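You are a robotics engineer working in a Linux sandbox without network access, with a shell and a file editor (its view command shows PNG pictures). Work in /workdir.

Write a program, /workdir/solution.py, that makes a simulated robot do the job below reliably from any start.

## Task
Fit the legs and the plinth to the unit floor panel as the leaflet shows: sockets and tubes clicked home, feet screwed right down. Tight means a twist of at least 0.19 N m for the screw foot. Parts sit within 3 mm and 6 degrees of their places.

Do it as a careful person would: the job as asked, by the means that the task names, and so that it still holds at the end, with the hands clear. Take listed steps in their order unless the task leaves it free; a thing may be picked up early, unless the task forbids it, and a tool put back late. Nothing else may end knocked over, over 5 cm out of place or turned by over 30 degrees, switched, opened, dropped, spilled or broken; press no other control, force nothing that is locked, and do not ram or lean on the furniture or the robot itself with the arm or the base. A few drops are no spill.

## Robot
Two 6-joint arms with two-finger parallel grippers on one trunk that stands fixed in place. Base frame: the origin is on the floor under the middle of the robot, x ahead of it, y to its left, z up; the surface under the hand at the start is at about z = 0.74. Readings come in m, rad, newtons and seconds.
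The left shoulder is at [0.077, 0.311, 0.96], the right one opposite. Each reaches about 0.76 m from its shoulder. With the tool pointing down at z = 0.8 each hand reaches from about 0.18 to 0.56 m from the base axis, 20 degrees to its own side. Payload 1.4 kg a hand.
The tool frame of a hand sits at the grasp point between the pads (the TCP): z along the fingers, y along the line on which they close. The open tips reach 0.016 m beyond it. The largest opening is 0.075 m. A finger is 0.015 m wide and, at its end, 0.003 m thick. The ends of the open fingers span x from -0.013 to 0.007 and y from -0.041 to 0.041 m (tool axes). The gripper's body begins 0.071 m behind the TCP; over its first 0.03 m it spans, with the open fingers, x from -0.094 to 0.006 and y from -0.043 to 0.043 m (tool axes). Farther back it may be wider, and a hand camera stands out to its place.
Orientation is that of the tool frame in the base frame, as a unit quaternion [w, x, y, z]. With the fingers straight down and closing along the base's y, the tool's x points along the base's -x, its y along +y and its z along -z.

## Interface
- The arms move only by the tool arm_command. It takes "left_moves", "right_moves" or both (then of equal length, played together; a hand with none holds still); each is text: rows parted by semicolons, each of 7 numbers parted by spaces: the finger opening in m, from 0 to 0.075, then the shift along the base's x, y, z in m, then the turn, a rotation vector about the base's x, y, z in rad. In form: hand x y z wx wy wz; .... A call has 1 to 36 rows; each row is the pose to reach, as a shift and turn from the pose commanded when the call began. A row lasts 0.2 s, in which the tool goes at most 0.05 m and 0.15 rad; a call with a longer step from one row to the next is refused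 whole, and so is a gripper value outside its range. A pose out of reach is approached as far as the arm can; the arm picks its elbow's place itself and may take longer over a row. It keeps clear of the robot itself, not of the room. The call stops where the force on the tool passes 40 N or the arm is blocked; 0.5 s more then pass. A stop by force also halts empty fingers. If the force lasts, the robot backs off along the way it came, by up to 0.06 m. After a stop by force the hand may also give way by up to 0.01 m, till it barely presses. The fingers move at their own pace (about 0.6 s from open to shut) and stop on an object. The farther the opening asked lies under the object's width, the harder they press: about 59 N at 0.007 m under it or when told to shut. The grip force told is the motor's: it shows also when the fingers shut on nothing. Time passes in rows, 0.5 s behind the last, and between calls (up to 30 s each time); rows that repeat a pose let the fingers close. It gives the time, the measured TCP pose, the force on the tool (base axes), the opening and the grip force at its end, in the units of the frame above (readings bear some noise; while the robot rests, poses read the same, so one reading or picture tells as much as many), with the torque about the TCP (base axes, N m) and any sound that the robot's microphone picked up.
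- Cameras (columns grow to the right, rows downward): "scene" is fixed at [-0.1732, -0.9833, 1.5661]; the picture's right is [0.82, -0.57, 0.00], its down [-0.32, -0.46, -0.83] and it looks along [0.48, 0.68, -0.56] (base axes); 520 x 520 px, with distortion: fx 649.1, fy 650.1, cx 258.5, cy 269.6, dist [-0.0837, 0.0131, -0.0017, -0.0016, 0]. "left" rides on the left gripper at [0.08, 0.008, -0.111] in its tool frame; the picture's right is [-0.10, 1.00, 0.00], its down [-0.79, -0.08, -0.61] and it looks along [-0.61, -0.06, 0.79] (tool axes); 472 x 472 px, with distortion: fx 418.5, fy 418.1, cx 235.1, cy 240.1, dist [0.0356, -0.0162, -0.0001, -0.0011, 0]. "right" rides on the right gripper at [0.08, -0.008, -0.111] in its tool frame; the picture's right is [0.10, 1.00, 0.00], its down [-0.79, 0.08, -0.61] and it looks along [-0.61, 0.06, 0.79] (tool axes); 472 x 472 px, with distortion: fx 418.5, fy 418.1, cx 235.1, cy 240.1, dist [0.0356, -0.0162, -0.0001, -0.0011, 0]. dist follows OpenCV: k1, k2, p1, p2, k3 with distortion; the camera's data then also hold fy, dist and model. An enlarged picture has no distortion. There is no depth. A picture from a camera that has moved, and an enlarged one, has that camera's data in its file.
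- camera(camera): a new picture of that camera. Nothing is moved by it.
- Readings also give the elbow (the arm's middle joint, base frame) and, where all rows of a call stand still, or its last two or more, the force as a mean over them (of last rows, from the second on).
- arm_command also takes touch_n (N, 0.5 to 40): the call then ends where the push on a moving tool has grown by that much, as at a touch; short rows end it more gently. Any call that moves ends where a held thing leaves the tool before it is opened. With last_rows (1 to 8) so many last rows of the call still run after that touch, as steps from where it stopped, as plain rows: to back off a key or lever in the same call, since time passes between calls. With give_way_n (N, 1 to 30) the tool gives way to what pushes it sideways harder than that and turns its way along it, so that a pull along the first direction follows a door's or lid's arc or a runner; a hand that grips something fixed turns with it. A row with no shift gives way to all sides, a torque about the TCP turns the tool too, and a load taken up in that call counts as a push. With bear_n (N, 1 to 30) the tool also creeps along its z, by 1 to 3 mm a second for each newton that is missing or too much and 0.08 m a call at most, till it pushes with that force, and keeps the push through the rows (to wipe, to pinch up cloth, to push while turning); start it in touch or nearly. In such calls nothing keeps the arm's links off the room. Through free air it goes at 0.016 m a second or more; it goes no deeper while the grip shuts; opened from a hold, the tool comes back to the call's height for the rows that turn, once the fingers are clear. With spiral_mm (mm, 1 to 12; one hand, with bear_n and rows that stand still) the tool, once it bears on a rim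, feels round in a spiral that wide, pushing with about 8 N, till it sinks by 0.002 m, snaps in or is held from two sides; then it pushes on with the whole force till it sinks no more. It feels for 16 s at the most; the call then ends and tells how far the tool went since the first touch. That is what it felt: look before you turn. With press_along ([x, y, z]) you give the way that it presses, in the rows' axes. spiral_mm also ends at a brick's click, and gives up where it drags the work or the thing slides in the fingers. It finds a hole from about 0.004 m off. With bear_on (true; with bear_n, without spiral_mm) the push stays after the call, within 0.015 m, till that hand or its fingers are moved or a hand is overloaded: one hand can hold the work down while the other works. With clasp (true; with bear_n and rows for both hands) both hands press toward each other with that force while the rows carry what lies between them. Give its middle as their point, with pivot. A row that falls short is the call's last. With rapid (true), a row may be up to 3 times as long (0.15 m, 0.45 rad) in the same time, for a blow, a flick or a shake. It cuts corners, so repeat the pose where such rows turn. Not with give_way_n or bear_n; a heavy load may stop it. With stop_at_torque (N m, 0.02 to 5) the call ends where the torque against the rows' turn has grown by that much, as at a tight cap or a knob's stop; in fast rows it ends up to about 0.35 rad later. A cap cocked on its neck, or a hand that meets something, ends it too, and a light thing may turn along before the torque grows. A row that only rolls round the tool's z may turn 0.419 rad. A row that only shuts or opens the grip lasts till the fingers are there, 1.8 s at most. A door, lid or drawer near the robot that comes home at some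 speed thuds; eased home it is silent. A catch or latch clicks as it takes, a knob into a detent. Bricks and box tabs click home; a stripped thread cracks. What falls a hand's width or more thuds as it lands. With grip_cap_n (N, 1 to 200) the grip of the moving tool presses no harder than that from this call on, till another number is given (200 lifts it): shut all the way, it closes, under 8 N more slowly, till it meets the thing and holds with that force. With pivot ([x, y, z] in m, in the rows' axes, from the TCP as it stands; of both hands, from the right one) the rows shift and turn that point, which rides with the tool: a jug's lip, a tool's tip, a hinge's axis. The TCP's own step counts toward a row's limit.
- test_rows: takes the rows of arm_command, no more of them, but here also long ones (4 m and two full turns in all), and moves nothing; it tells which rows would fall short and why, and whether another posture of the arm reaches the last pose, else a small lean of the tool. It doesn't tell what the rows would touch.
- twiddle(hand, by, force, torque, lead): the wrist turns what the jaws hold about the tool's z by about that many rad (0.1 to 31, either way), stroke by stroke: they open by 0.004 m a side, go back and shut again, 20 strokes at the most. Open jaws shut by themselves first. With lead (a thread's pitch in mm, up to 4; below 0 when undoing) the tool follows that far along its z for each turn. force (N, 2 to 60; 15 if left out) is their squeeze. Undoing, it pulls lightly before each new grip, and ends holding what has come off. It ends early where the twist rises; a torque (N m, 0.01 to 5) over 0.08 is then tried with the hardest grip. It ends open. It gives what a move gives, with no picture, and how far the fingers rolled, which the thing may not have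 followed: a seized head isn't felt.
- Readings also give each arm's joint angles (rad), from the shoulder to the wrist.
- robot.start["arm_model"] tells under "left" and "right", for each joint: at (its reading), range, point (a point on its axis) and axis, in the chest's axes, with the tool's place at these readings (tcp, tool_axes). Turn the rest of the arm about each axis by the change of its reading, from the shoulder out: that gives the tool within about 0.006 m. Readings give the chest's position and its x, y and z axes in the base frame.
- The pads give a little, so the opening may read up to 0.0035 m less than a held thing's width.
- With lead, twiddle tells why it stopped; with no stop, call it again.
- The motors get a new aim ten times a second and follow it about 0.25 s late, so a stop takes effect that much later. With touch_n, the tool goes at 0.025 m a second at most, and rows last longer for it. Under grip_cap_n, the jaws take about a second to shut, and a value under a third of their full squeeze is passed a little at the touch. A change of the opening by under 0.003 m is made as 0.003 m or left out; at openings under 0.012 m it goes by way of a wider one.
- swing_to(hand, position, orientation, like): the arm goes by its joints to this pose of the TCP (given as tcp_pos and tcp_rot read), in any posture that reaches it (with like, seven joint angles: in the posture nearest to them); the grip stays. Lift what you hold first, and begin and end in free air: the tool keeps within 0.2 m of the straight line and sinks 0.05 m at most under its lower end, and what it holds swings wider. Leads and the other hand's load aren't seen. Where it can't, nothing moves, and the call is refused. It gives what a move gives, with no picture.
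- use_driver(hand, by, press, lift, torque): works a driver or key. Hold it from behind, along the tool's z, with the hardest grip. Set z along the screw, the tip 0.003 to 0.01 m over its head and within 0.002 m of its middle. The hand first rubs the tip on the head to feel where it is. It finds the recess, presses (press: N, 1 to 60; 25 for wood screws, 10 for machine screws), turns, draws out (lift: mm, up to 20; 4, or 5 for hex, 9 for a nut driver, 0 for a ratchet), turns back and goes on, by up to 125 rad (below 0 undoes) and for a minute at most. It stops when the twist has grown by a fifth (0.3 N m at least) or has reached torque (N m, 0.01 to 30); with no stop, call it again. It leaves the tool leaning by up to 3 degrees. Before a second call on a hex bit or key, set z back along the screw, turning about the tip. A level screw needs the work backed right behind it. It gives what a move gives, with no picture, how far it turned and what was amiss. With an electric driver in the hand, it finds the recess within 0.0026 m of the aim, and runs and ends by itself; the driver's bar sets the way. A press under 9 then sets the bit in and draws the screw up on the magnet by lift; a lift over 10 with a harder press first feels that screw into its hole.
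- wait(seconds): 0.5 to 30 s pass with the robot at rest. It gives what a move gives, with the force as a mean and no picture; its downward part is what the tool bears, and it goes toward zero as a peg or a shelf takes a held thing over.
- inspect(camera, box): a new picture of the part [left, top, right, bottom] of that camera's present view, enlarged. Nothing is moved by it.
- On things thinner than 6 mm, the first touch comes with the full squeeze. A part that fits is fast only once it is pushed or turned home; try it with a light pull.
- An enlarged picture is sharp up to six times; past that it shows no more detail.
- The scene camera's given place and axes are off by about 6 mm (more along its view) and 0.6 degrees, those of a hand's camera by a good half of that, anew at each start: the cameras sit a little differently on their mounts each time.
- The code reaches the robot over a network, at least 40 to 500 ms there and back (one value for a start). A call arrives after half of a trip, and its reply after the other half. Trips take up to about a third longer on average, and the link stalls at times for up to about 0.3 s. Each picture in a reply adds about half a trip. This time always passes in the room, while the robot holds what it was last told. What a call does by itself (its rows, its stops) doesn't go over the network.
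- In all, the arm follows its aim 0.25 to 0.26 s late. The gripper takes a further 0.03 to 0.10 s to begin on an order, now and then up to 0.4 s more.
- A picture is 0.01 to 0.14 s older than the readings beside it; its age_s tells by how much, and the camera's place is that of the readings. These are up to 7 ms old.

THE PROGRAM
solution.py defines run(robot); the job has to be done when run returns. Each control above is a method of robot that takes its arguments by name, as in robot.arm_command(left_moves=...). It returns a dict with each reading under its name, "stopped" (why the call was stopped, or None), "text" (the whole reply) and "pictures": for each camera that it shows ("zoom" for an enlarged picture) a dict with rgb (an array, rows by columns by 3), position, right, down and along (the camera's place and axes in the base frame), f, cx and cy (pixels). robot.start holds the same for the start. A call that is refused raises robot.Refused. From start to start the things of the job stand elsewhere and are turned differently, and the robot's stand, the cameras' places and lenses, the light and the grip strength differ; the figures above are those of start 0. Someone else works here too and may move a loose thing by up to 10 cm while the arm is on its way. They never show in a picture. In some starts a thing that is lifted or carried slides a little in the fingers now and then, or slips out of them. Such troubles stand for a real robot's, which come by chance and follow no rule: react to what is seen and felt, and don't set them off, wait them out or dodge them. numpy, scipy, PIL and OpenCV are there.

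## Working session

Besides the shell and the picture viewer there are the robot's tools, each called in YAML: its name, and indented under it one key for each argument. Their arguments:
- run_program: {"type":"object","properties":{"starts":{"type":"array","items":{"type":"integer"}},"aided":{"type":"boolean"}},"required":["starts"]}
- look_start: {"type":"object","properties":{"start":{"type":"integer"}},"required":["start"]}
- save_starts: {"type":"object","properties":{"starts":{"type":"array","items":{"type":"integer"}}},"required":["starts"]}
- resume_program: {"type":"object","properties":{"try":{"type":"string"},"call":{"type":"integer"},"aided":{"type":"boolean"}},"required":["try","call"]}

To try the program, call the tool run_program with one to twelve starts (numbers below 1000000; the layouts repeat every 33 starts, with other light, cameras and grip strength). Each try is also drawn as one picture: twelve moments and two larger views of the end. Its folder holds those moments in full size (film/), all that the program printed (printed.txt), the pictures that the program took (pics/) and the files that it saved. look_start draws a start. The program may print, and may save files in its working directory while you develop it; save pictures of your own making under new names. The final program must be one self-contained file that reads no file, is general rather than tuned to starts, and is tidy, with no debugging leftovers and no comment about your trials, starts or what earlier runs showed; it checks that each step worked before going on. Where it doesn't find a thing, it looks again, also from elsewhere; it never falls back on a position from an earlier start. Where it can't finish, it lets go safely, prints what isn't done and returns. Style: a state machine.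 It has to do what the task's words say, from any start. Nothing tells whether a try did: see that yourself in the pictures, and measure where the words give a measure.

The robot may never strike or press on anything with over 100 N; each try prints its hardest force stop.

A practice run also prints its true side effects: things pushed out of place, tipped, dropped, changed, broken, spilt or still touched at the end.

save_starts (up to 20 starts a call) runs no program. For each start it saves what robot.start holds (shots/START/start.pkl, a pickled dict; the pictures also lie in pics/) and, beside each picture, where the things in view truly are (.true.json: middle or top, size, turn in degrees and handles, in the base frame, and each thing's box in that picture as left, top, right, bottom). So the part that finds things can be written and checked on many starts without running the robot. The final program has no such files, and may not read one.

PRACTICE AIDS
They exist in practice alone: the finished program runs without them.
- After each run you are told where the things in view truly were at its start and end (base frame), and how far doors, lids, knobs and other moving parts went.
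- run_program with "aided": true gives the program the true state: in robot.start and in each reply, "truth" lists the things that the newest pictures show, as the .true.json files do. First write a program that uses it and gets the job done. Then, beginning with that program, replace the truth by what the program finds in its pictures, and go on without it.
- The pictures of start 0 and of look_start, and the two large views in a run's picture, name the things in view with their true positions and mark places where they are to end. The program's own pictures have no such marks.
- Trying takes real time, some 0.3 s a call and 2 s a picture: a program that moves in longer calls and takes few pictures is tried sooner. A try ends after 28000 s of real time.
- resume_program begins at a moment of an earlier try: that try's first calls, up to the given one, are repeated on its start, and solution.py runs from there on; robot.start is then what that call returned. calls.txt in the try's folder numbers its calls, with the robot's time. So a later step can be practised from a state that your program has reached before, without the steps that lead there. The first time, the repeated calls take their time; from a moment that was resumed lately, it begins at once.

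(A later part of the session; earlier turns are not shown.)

View /tmp/a.png

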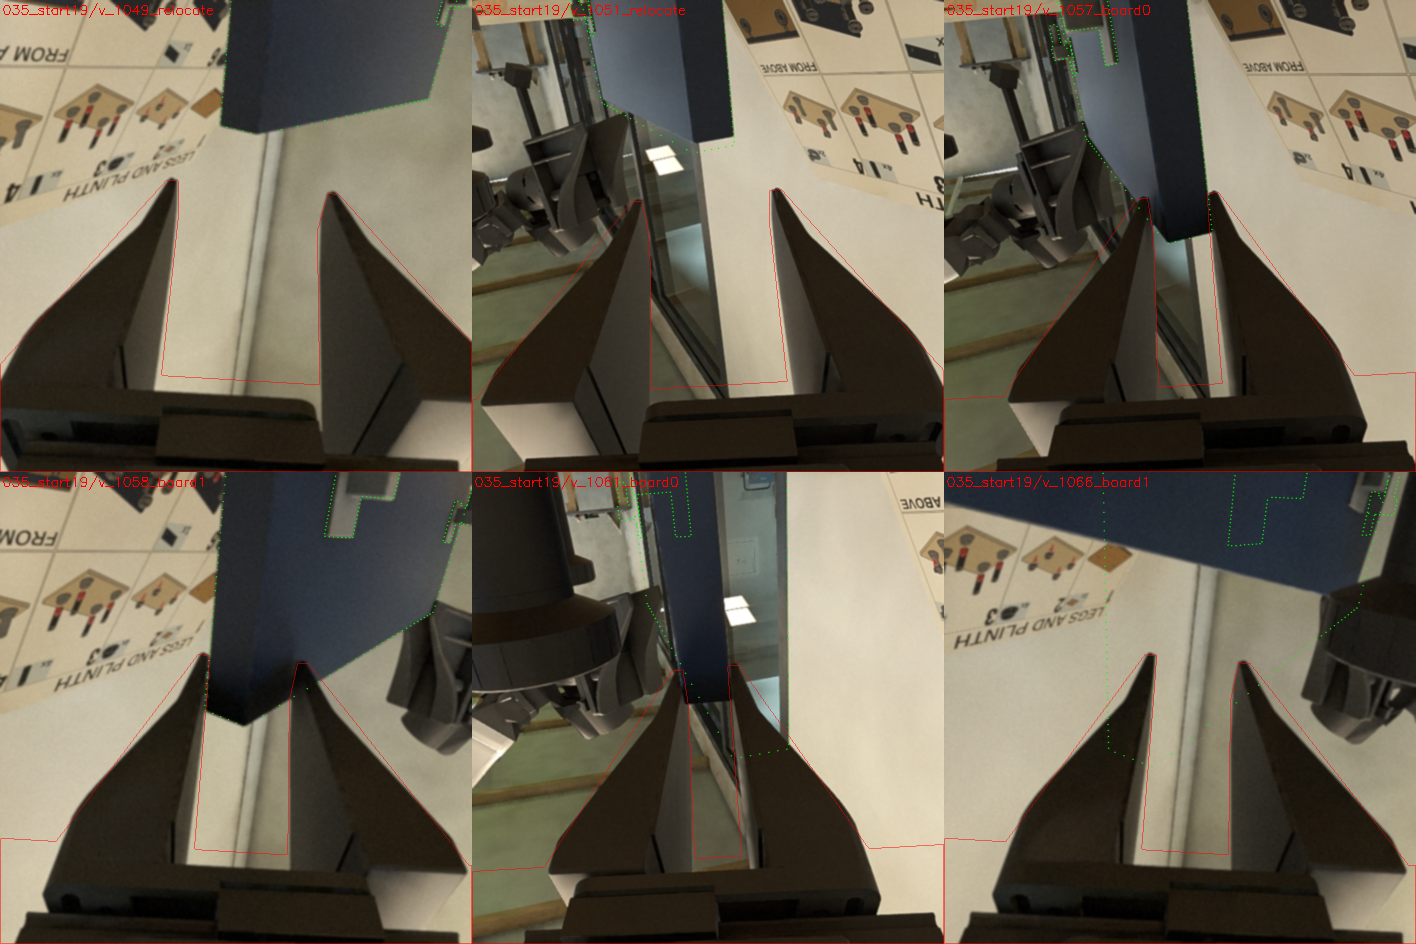

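```bash
cd /workdir; ls; wc -c src/*; ls runs | tail -5
```

```text
__pycache__
cache
dev
pics
runs
shots
solution.py
src
src_031
src_033
start0
   575 src/00_head.py
  2442 src/10_geometry.py
  9303 src/20_arm.py
  5122 src/30_things.py
 16069 src/40_vision.py
 10437 src/45_finding.py
  7158 src/50_planner.py
  9742 src/55_grips.py
 10355 src/60_rig.py
  4489 src/65_calibration.py
  5803 src/70_handling.py
 11048 src/72_fitting.py
  4947 src/75_screwing.py
 17870 src/80_plinth.py
  9733 src/90_job.py
125093 total
035_start27
035_start3
035_start31
035_start4
035_start8
```

```bash
cd /workdir; cat src/80_plinth.py
```

```text
# ---------------------------------------------------------------- hanging the plinth

PINS = np.array([(-0.105, -0.0095, 0.0263), (0.105, -0.0095, 0.0263)])
PIN_DEPTH = 0.0137
PLINTH_WEIGHT = 3.5
PLINTH_SKIN = np.column_stack(grid(np.linspace(-0.15, 0.15, 31), (0, 0.016), (0.003, 0.03, 0.06, 0.12)))
STAND = Kind("stand", None, [Piece((-72, 72), (-22, 54), (-5, 28))])
EYE = np.array([(0, 0.037, 0.016)])
LEG = Kind("leg", "black", SOCKET.pieces[1:] + [Drum(16, 40, 116), Drum(27.2, 115.3, 128.8, foot=(0.2, 0.2), crown=(7, 1.6))])


def grips_at_end(side):
    """Grips on one end of the plinth, with their widths and drawbacks. The hand may come askew, to reach farther."""
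    heights, tilts, skews = grid([0.07, 0.08, 0.09, 0.105, 0.12], np.arange(40, 90, 4) * DEG, np.arange(0, 56, 5) * DEG)
    overlap = 0.022 - 0.013 * skews
    bite = (overlap + 0.016 * np.sin(skews)) / np.cos(skews)
    poses = (shift(side * (0.15 - bite / 2), 0.008, heights) @ spin("z", np.pi / 2 + side * (np.pi / 2 - skews))
             @ shift(overlap / 2) @ pointing(0, tilts) @ shift(0.011, 0, -0.0165))
    return poses, 0.016 * np.cos(skews) + bite * np.sin(skews), 5 * skews ** 2


def grips_on_top(places=(0,), drawback=4):
    places, turns, tilts = grid(places, [0, np.pi], np.arange(-20, 61, 5) * DEG)
    poses = shift(places, 0.008, 0.104) @ pointing(turns, tilts) @ shift(*-PAD)
    return poses, np.full(len(tilts), 0.016), drawback + tilts ** 2


def plinth_room(poses, things):
    """How far the plinth keeps from the things at each pose."""
    skin = np.vstack([PLINTH_SKIN, BRACKETS.corners[::4]])
    return room_around(place(poses, skin), 0, [thing for thing in things if thing.kind is not PLINTH])


def plinth_way(start, end, things):
    """Poses that lead from over one pose of the plinth to over another, as low as the things allow."""
    for height in (TABLE + 0.055, TABLE + 0.17):
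        first, last = (moved(pose, (height - pose[2, 3]) * UP) for pose in (start, end))
        way = np.concatenate([first[None], glide(first, last, 0.015)])
        if plinth_room(way, [thing for thing in things if thing.kind is FOOT]).min() > 0.003:
            break
    return way


def plinth_rests(rig, plinth):
    """Poses in which the plinth can stand for a while: between the legs, beside its seat, or on the table a little nearer."""
    beside = rig.seat(PLINTH, 0) @ shift(np.array([-0.045, -0.035, -0.025, -0.018, 0.018, 0.025, 0.035, 0.045]))
    x, y, turns = grid((-0.03, 0.03), (-0.05, 0, 0.05), np.arange(-120, -59, 15) * DEG)
    between_legs = rig.panel.pose @ shift(x, y) @ spin("z", turns)
    x, y, turns = grid(np.linspace(-0.06, 0.06, 5), np.arange(-0.07, -0.005, 0.008), np.array([-5, 0, 5]) * DEG)
    nearer = shift(*origin(plinth.pose)[:2], TABLE) @ spin("z", heading(plinth.pose)) @ shift(x, y) @ spin("z", turns)
    rests = np.concatenate([beside, between_legs, nearer])
    stand = [Thing(STAND, plinth.pose)] * bool(TABLE + 0.003 < plinth.pose[2, 3] < TABLE + 0.012)
    return rests[plinth_room(moved(rests, 0.005 * UP), rig.things + stand) > 0.007]


def sight_leg(rig, view, hole, leeway=0.0):
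    """The pose of the leg at that hole as the view shows it. Takes the turn of its clip if that shows."""
    base, clip = rig.seat(SOCKET, hole), rig.fitted(CLIP, hole)[0]
    others = [part for part in rig.fitted() if part.seat[1] != hole]
    leg = best_fit([view], LEG, base, [0.003, 0.003, leeway, 0, 0, 0], others + [clip])
    ring = leg.pose @ inverse(base) @ clip.pose
    fits = [Fit([view], CLIP, ring @ spin("z", turn * DEG), [0.0003] * 3 + [0, 0, 0.05], (6, 4, 2, 2),
                rig.fitted(TUBE) + rig.fitted(FOOT), origin(ring)) for turn in (0, -8, 8, -16, 16, -24, 24)]
    turned = max(fits, key=lambda fit: fit.matched + 4 * (fit is fits[0]))
    say("  leg", hole, (between(base, leg.pose)[:3] * 1e3).round(1), leg.matched, round(leg.share, 2), "clip", round(heading(inverse(base) @ turned.pose) / DEG, 1), turned.matched, [fit.matched for fit in fits])  # dev
    keep(f"leg{hole}", view, [Thing(LEG, leg.pose), Thing(CLIP, turned.pose)])  # dev
    if leg.share < 0.35:
        raise Setback("the legs are not where they were")
    if turned.matched > 25:
        clip.pose = clip.pose @ spin("z", heading(inverse(ring) @ turned.pose))
    return leg.pose


def peer_at_clip(rig, hole):
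    """A close picture of the clip at that hole."""
    around = np.column_stack(grid((-0.012, 0.012), (0.03, 0.042), (0.005, 0.02, 0.035)))
    return rig.peer(place(rig.seat(CLIP, hole), np.vstack([around, [(0, 0, 0.115), (0, -0.035, -0.02)]])), (0.2, 0.3))


def peer_at_end(rig, hole):
    """A close picture of the leg at that hole, with the plinth's face and end behind it."""
    points = np.array([(0.15, -0.003, z) for z in (0.01, 0.05, 0.09, 0.12)] + [(0.13, -0.003, 0.003), (0.12, -0.003, 0.12),
                      (0.105, -0.0465, 0.135), (0.105, -0.08, 0.005), (0.135, -0.0465, 0.005)]) * (2 * hole - 1, 1, 1)
    return rig.peer(place(rig.seat(PLINTH, 0), points), (0.22, 0.34), axis_of(rig.panel.pose, "y"))


def pin_miss(rig, view, hole, plinth):
    """How far the pin at that hole is off its place, along the panel's axes, if the plinth stands on the panel."""
    seat = sight_leg(rig, view, hole) @ shift(*-HOLES[hole]) @ PLINTH_SEAT
    start = seat @ shift(*place(inverse(rig.seat(PLINTH, 0)), origin(plinth.pose)[None])[0] * (1, 1, 0))
    board = best_fit([view], PLINTH, start, [0.002, 0.002, 0, 0.006, 0.006, 0.006], rig.fitted(), place(start, PINS)[hole])
    miss = (place(inverse(seat) @ board.pose, PINS) - PINS)[hole]
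    say("  pin", hole, view.arm.name, (miss * 1e3).round(1), (between(seat, board.pose)[3:] / DEG).round(1), board.matched, round(board.share, 2))  # dev
    keep(f"pin{hole}", view, [Thing(PLINTH, board.pose)])  # dev
    if board.share < 0.35:
        raise Setback("the plinth is not at its seat", plinth.middle)
    plinth.pose = rig.seat(PLINTH, 0) @ shift(*miss)
    return miss


def across_sight(view, point, by):
    """The part of a shift of the point that shows in the picture."""
    ray = (point - origin(view.pose)) / norm(point - origin(view.pose))
    return by - ray * (by @ ray)


class Carry:
    """The easiest way for one of the teams of hands to bring the plinth from one pose to another, and the doing of it."""

    def __init__(self, rig, start, end, final=False, teams=None):
        self.rig, self.goal, self.final = rig, end, final
        things = [thing for thing in rig.things if thing.kind is not PLINTH]
        self.way = end[None] if teams else plinth_way(start, end @ shift(y=0.012 * final), things)
        right, left = rig.arms
        self.cost, self.grips, self.widths = np.inf, {}, {}
        for team in teams or ({right: grips_at_end(1), left: grips_at_end(-1)}, {right: grips_on_top()}, {left: grips_on_top()}):
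            total, grips, widths = 0.0, {}, {}
            for arm, (poses, spans, costs) in team.items():
                for pose in (start, end) * bool(total < self.cost):
                    costs = costs + effort(arm, pose @ poses, 0.0, things + [Thing(PLINTH, pose)], spans + 0.014, 0, 0.6)
                able = np.flatnonzero(total + costs < self.cost)
                joints, room = arm.solve(self.way[:, None] @ poses[able])
                gaps = clearance(arm, joints, things, spans[able])
                costs[able[(room.min(0) < 0.02) | (gaps.min(0) < 0.002)]] = np.inf
                total, grips[arm], widths[arm] = total + costs.min(), poses[np.argmin(costs)], spans[np.argmin(costs)]
            if total < self.cost:
                self.cost, self.grips, self.widths = total, grips, widths
        self.skews = {arm: abs(grip[0, 1]) for arm, grip in self.grips.items()}

    @property
    def pose(self):
        """Where the hands have the plinth."""
        marks = 0.03 * np.vstack([np.eye(3), -np.eye(3)])
        own, now = (place(np.array(tools), marks).reshape(-1, 3)
                    for tools in (list(self.grips.values()), [arm.tool for arm in self.grips]))
        pose = shift(*now.mean(0))
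        pose[:3, :3] = Rotation.align_vectors(now - now.mean(0), own - own.mean(0))[0].as_matrix()
        return pose @ shift(*-own.mean(0))

    def know(self, pose):
        self.plinth.pose = pose
        self.grips = {arm: inverse(pose) @ arm.tool for arm in self.grips}

    def go(self, *poses, step=0.012, bearing=PLINTH_WEIGHT, shove=0.0):
        """Takes the plinth straight from pose to pose, bearing so much of its weight and shoving it lengthwise.

        Two hands that come askew press toward each other, so that the plinth stays wedged between their fingers.
        """
        path = np.vstack([glide(start, end, step) for start, end in zip((self.pose,) + poses, poses)])
        clasp = 12 * max(max(self.skews.values()) - 0.3, 0) * (len(self.grips) > 1)
        for arm, grip in self.grips.items():
            lengthwise = (shove - clasp * np.sign(grip[0, 3])) * axis_of(path[-1], "x")
            arm.push = np.r_[bearing / len(self.grips) * UP + lengthwise, 0, 0, 0]
        self.rig.move({arm: arm.solve(path @ grip)[0] for arm, grip in self.grips.items()})
        self.plinth.pose = self.pose

    def grasp(self, plinth, squeeze):
        rig, self.plinth, tools = self.rig, plinth, {}
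        for arm in rig.arms:
            rig.park(arm)
        for arm, grip in self.grips.items():
            arm.opening = self.widths[arm] + 0.022
            rig.travel(arm, arm.solve(way_out(plinth.pose @ grip, 0)[1])[0], alone=False)
            view, before = rig.look(arm), plinth.pose
            relocate(rig, view, plinth, 0.3)
            tools[arm] = plinth.pose @ grip
            tools[arm][:3, 3] = origin(before @ grip) + across_sight(view, origin(tools[arm]), between(before @ grip, tools[arm])[:3])
            plinth.pose = before
        for arm, tool in tools.items():
            rig.slide(arm, way_out(tool, 0)[1], tool, step=0.008)
            arm.push = np.zeros(6)
            rig.settle(arm, tool, 0.002)
        rig.set_jaws({arm: (self.widths[arm] - 0.001) * (self.skews[arm] > 0.53) for arm in tools}, grip_cap_n=squeeze)
        say("  shut", [(round(arm.width, 4), round(float(self.widths[arm]), 4), (between(tools[arm], arm.tool) * 1e3).round(0)) for arm in tools])  # dev
        if any(abs(arm.width - self.widths[arm] + 0.001) > 0.006 for arm in tools):
            self.let_go()
            raise Setback("the plinth was missed", plinth.middle)
        self.know(plinth.pose)
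        for arm in tools:
            arm.load, arm.held_width = Thing(PLINTH, inverse(self.grips[arm])), 0.016

    def take(self, plinth):
        start = plinth.pose
        self.grasp(plinth, 30 if len(self.grips) > 1 else 200)
        self.go(start)
        self.go(moved(start, 0.025 * UP), step=0.006)
        try:
            for hole in (0, 1) * (len(self.grips) > 1):
                self.look(hole)
        except Setback:
            self.lower(start)
            raise
        self.go(*self.way[[0, -1]])
        say("  carried", [(round(arm.width, 4), arm.force) for arm in self.grips], (between(self.way[-1], self.pose) * 1e3).round(1))  # dev

    def let_go(self):
        for arm in self.grips:
            arm.load, arm.push = None, np.zeros(6)
        self.rig.move({arm: arm.joints for arm in self.grips})
        self.rig.set_jaws({arm: self.widths[arm] + 0.014 for arm in self.grips}, grip_cap_n=200)
        for arm in self.grips:
            arm.push = None
            self.rig.slide(arm, way_out(arm.tool, 0)[1], step=0.008)

    def look(self, hole):
        """A picture of the pin at that hole, and the plinth's pose in it."""
        rig, start = self.rig, self.pose
        view = rig.look(rig.arms[1 - hole]) if len(self.grips) > 1 else peer_at_clip(rig, hole)
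        board = best_fit([view], PLINTH, start, [0.002] * 3 + [0.012] * 3, rig.fitted(), place(start, PINS)[hole])
        say("  board", hole, (between(start, board.pose) * 1e3).round(0), board.matched, round(board.share, 2))  # dev
        keep(f"board{hole}", view, [Thing(PLINTH, board.pose)])  # dev
        if board.share < 0.25 or norm(place(board.pose, PINS) - place(start, PINS))[hole] > 0.015:
            raise Setback("the plinth has shifted in the fingers", self.plinth.middle)
        return view, board.pose

    def lower(self, rest):
        self.go(moved(rest, (self.pose[2, 3] - rest[2, 3]) * UP), moved(rest, 0.008 * UP))
        self.go(moved(rest, -0.003 * UP), step=0.004, bearing=0)
        self.plinth.pose = moved(rest, (origin(self.pose) - origin(rest)) * (1, 1, 0))
        self.let_go()

    def set_down(self):
        first, second = (self.look(hole)[1] for hole in (0, 1)) if len(self.grips) > 1 else (self.pose, self.pose)
        self.know(twisted(first, between(first, second) / 2, origin(first)))
        self.lower(self.goal)

    def sight(self):
        """Looks at both pins and legs. Returns the mouths of the eyes."""
        rig, pins, seen, misses = self.rig, place(self.pose, PINS), [], []
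        for hole in (0, 1):
            view, board = self.look(hole)
            base = rig.seat(SOCKET, hole)
            leg = across_sight(view, origin(base) + 0.08 * UP, origin(sight_leg(rig, view, hole, 0.002)) - origin(base))
            pin = pins[hole] + across_sight(view, pins[hole], place(board, PINS)[hole] - pins[hole])
            seen.append(board)
            misses.append(place(rig.fitted(CLIP, hole)[0].pose, EYE)[0] + leg - pin)
        self.know(twisted(seen[0], between(*seen) / 2, origin(seen[0])))
        return misses + place(self.pose, PINS)

    def over(self, points, offsets):
        """The upright pose that has the pins at the points, each off by so much along the panel's axes."""
        first, second = points + np.array(offsets) @ self.goal[:3, :3].T
        along = (second - first) / norm(second - first)
        return (shift(*(first + second) / 2) @ spin("z", np.arctan2(along[1], along[0])) @ spin("y", -np.arcsin(along[2]))
                @ shift(*-PINS.mean(0)))

    def hang(self):
        """Dabs each pin on its eye until it sinks in, then stands the plinth on the panel."""
        self.go(moved(self.goal @ shift(y=0.012), (PIN_DEPTH + HOVER + 0.003) * UP))
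        eyes = self.sight()
        sunk, searches = np.zeros(2, bool), [Search(0.0018, 0.002) for _ in PINS]
        offsets, apart = np.zeros((2, 3)), (np.diff(eyes, axis=0) @ self.goal[:3, 0])[0] - norm(PINS[1] - PINS[0])
        for _ in range(16):
            lead = int(sunk[0])
            offsets[lead, :2] = searches[lead].best()
            offsets[1 - lead, 0] = offsets[lead, 0] + apart * (2 * lead - 1)
            offsets[:, 2] = np.where(sunk, -0.008, 0.007)
            self.go(self.over(eyes, offsets), step=0.006)
            offsets[:, 2] = -0.011
            self.go(self.over(eyes, offsets), step=0.004, bearing=PLINTH_WEIGHT / 2)
            misses = (place(self.pose, PINS) - eyes) @ self.goal[:3, :3]
            sunk = misses[:, 2] < -0.0055
            say("  peck", lead, (searches[lead].best() * 1e3).round(1), (misses * 1e3).round(1).tolist(), sunk, [arm.force for arm in self.grips])  # dev
            offsets[:, :2] = misses[:, :2]
            if sunk.all():
                offsets[:, 2] = -PIN_DEPTH - 0.003
                self.go(self.over(eyes, offsets), step=0.004, bearing=0)
                self.plinth.pose = self.goal
                return self.let_go()
            if not sunk[lead]:
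                searches[lead].missed(misses[lead, :2])
            offsets[:, 2] = np.where(sunk, -0.008, 0.007)
            self.go(self.over(eyes, offsets), step=0.005)
        self.go(self.over(eyes, [(0, 0, HOVER)] * 2), step=0.005)
        raise Setback("the plinth's pins did not go in")


def look_at_plinth(rig, plinth):
    """Takes the plinth's pose from a wide view."""
    points = place(plinth.pose, np.column_stack(grid(np.linspace(-0.16, 0.16, 7), (-0.02,), (0.01, 0.06, 0.13))))
    relocate(rig, rig.peer(points, (0.3, 0.42), axis_of(plinth.pose, "y")), plinth, 0.4)


def plan_carry(rig, plinth):
    """The first Carry toward the plinth's seat: straight there, or to a rest for a new grip."""
    seat = rig.seat(PLINTH, 0)
    direct = Carry(rig, plinth.pose, seat, True)
    ways = [(direct.cost, direct)]
    for rest in plinth_rests(rig, plinth) if direct.cost > 14 else ():
        first = Carry(rig, plinth.pose, rest)
        if first.cost < np.inf:
            ways.append((first.cost + Carry(rig, rest, seat, True).cost, first))
    cost, carry = min(ways, key=lambda way: way[0])
    if cost == np.inf:
        raise Setback("the plinth cannot be brought to its seat")
    return carry


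def set_straight(rig, plinth, aside):
    """Slides the hung plinth lengthwise with one hand, while the other watches an end."""
    families = (grips_on_top((-0.05, 0, 0.05), 0), grips_at_end(np.sign(aside)))
    carry = Carry(rig, plinth.pose, plinth.pose, teams=[{arm: grips} for arm in rig.arms for grips in families])
    if carry.cost == np.inf:
        raise Setback("the plinth cannot be reached")
    (holder, grip), = carry.grips.items()
    say("  STRAIGHT", holder.name, origin(grip).round(2), round(lean_of(grip @ spin("x", np.pi)) / DEG), round(np.degrees(np.arcsin(abs(grip[0, 1])))))  # dev
    carry.grasp(plinth, 12)
    try:
        hole = int(np.argmax(norm(place(plinth.pose, PINS) - (origin(holder.tool) + holder.base) / 2)))
        view, target = peer_at_end(rig, hole), carry.pose
        for _ in range(10):
            aside = pin_miss(rig, view, hole, plinth)[0]
            if abs(aside) < 0.0008:
                break
            target = target @ shift(-np.clip(0.7 * aside, -0.003, 0.003))
            carry.go(target, step=0.001, bearing=0, shove=-np.sign(aside))
            view = rig.look(view.arm)
    finally:
        carry.let_go()
```

```bash
cd /workdir; cat src/90_job.py
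```

```text
# ---------------------------------------------------------------- the job

STEPS = [(kind, hole) for kind, count in ((SOCKET, 4), (TUBE, 4), (CLIP, 2), (FOOT, 4), (PLINTH, 1)) for hole in range(count)]
MOST_PLANS, MOST_SETBACKS = 14, 7


class Job:
    """A state machine: each state is a method that returns the name of the next."""

    def __init__(self, robot):
        self.rig = Rig(robot)
        self.state, self.step = "calibrate", STEPS[0]
        self.move = self.dragging = self.carry = self.doubtful = None
        self.views, self.plans, self.setbacks = [], dict.fromkeys(STEPS, 0), dict.fromkeys(STEPS, 0)

    def advance(self):
        try:
            self.state = getattr(self, self.state)()
        except (Setback, self.rig.robot.Refused) as setback:
            print(f"{self.state}: {setback}")
            say("SETBACK", self.state, setback)  # dev
            if getattr(setback, "where", None) is not None:
                self.doubtful = setback.where
            self.setbacks[self.step] += 1
            self.state = "recover" if self.setbacks[self.step] < MOST_SETBACKS else "report" if self.state == "finish" else "finish"

    def undone(self):
        return [step for step in STEPS if not any(part.home for part in self.rig.fitted(*step))]

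    def calibrate(self):
        rig, unseen = self.rig, [Thing(UNSEEN, shift()), Thing(UNSEEN_WALL, shift())]
        rig.things, self.views = rig.things[:1] + unseen, []
        for arm in rig.arms:
            arm.opening = 0.012
            views = rig.sweep(arm)
            rig.balance(arm.name, views)
            self.views += views
        table = Map(0.005, TABLE + 0.018)
        panel = moved(table.match(table.wood(self.views), PANEL.pieces[0].half[:2], np.arange(0, 180, 4) * DEG)[1], table.height * UP)
        points = origin(panel) + np.column_stack(grid((-0.03, 0.02), (-0.05, 0, 0.05), [0]))
        for arm in rig.arms[::-1]:
            self.views += rig.tour(arm, varied(viewpoints(arm, points, (0.26, 0.42), rig.things, 3000, margin=0.012), 12))
        panel, errors = calibrate(rig.arms, self.views, panel)
        say("calibrated", origin(panel).round(3), round(heading(panel) / DEG), len(errors), np.percentile(errors, [50, 90]).round(1))  # dev
        rig.panel = Thing(PANEL, panel)
        rig.things = rig.obstacles(*unseen) + [rig.panel, Thing(ROOM, shift(*origin(rig.panel.pose)[:2], TABLE))]
        self.table = (origin(rig.panel.pose)[:2] + (0.07, 0), (0.27, 0.64))
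        return "survey"

    def survey(self):
        rig, unseen = self.rig, Thing(UNSEEN, shift())
        area = self.table if self.doubtful is None else (self.doubtful[:2], (0.17, 0.17))
        spots = Map(0.04, TABLE + 0.018, area[0], np.array(area[1]) - 0.02).points.reshape(-1, 3)
        rig.things.append(unseen)
        try:
            views = self.views + rig.cover(spots, self.views, 4, rig.arms)
        finally:
            rig.things.remove(unseen)
        former = [thing for thing in rig.things if thing.kind.tone not in (None, "wood") and not thing.seat
                  and np.all(np.abs(thing.middle[:2] - area[0]) < np.array(area[1]) - 0.04)]
        rig.things = rig.obstacles(*former) + (find_boards(views, area, rig.panel.pose) if self.views else [])
        wanted = {kind: sum(step[0] is kind for step in STEPS) - sum(thing.kind is kind for thing in rig.things) for kind, _ in STEPS}
        found = find_things(views, area, rig.things, wanted, former, self.doubtful)
        for tube in (thing for thing in found if thing.kind is TUBE):
            tell_ends(tube, views, [thing for thing in found if thing is not tube])
        say("survey", len(views), sum(wanted.values()) - len(found), "missing", [(thing.kind.name, round(lean_of(thing.pose) / DEG)) for thing in found])  # dev
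        if KEEP and sum(wanted.values()) > len(found): dump((views, area, rig.things, wanted, found), f"survey_{SPY.n:04d}.pkl")  # dev
        rig.things += found
        self.views, self.doubtful = [], None
        return "choose"

    def choose(self):
        rig = self.rig
        if not self.undone():
            return "finish"
        self.step = kind, hole = self.undone()[0]
        self.plans[self.step] += 1
        if self.plans[self.step] > MOST_PLANS:
            return "finish"
        if rig.fitted(kind, hole):
            return "screw"
        if not rig.loose(kind):
            raise Setback(f"no {kind.name} is in sight")
        if kind is PLINTH:
            return "take_plinth"
        task = (rig.arms, rig.loose(kind), rig.seat(kind, hole), rig.panel.pose, rig.things)
        self.move = plan_move(*task, "source")
        self.dragging = None if self.move or kind is not TUBE else plan_drag(rig.arms, rig.loose(kind), rig.things)
        if self.dragging:
            return "drag"
        self.move = self.move or plan_move(*task, "cramped source")
        if not self.move:
            raise Setback(f"no {kind.name} can be brought to its seat")
        say("MOVE", kind.name, hole, self.move.arm.name, self.move.part.middle.round(2), round(lean_of(self.move.part.pose) / DEG), "tilt", round(lean_of(self.move.part.pose @ self.move.grip @ spin("x", np.pi)) / DEG), "final" if self.move.final else ("rest", origin(self.move.goal).round(2), round(lean_of(self.move.goal) / DEG)), round(self.move.cost, 1))  # dev
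        return "take"

    def drag(self):
        say("DRAG", self.dragging[0].name, origin(self.dragging[1]).round(3), origin(self.dragging[2]).round(3))  # dev
        drag(self.rig, *self.dragging)
        self.doubtful = origin(self.dragging[-1])
        return "survey"

    def take(self):
        if not take(self.rig, self.move):
            return "choose"
        return "insert" if self.move.final else "set_down"

    def set_down(self):
        set_down(self.rig, self.move.arm, None if self.move.final else self.move.goal)
        return "choose"

    def insert(self):
        rig, arm, (kind, hole) = self.rig, self.move.arm, self.step
        tool = best_tool(rig, arm, rig.seat(kind, hole), SEATS[kind][1] + HOVER, FUSSY)
        if tool is None:
            return "set_down"
        say("  fitting tilt", round(lean_of(tool @ spin("x", np.pi)) / DEG))  # dev
        fitting = Fitting(rig, arm, hole, tool)
        fitting.feel_in()
        fitting.send_home()
        return "choose"

    def screw(self):
        arm = screw_down(self.rig, self.rig.fitted(*self.step)[0])
        self.rig.find_panel([arm])
        verdict(self.rig, arm, self.rig.fitted(*self.step)[0])  # dev
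        return "choose"

    def take_plinth(self):
        plinth = self.rig.loose(PLINTH)[0]
        for hole in (0, 1):
            sight_leg(self.rig, peer_at_clip(self.rig, hole), hole)
        look_at_plinth(self.rig, plinth)
        self.carry = plan_carry(self.rig, plinth)
        say("CARRY", [f"{a.name} h{g[2,3]:.3f} t{lean_of(g@spin('x',np.pi))/DEG:.0f} m{np.degrees(np.arcsin(abs(g[0,1]))):.0f}" for a, g in self.carry.grips.items()], self.carry.final, round(self.carry.cost, 1))  # dev
        self.carry.take(plinth)
        if self.carry.final:
            return "hang_plinth"
        self.carry.set_down()
        return "choose"

    def hang_plinth(self):
        self.carry.hang()
        return "check_plinth"

    def check_plinth(self):
        rig, plinth = self.rig, self.carry.plinth
        for turn in range(5):
            misses = np.array([pin_miss(rig, peer_at_end(rig, hole), hole, plinth) for hole in (0, 1)])
            eyes = np.array([place(inverse(rig.seat(*clip.seat)) @ clip.pose, EYE)[0] - EYE[0] for clip in rig.fitted(CLIP)])
            verdict(rig, rig.arms[0], Thing(PLINTH, rig.seat(*self.step)))  # dev
            if norm(misses - eyes).max() > 0.007 or np.abs(misses[:, 1:]).max() > 0.004:
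                raise Setback("the plinth's pins are not in the eyes", plinth.middle)
            if abs(misses[:, 0].mean()) < 0.0016 + 0.0002 * turn:
                plinth.seat, plinth.home = self.step, True
                return "choose"
            set_straight(rig, plinth, misses[:, 0].mean())
        raise Setback("the plinth stays off its seat", plinth.middle)

    def recover(self):
        rig = self.rig
        if not rig.panel:
            return "calibrate"
        holders = [arm for arm in rig.arms if arm.load]
        again = self.setbacks[self.step] % 3 > 0
        if holders and holders[0].load.kind is PLINTH:
            if again and self.carry.final and len(holders) == len(self.carry.grips):
                return "hang_plinth"
            self.empty_hands()
            return "recover"
        for arm in rig.arms:
            rig.back_off(arm)
        rig.find_panel([arm for arm in rig.arms if not arm.load])
        if holders and again and self.move.final:
            return "insert"
        self.empty_hands()
        return "choose" if holders else "survey"

    def empty_hands(self):
        for arm in self.rig.arms:
            if arm.load and arm.load.kind is PLINTH:
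                self.carry.lower(self.carry.goal @ shift(0.02 * self.carry.final))
            elif arm.load:
                set_down(self.rig, arm)

    def finish(self):
        self.empty_hands()
        for arm in self.rig.arms:
            self.rig.back_off(arm)
        for arm in self.rig.arms:
            self.rig.park(arm)
        return "report"

    def report(self):
        names = [f"{kind.name} {hole + 1}" for kind, hole in self.undone()]
        print("not done: " + ", ".join(names) if names else "legs and plinth are fitted")
        say("END", names[:1], sum(self.setbacks.values()), "setbacks")  # dev
        return "done"


def run(robot):
    job = Job(robot)
    while job.state != "done":
        job.advance()
```

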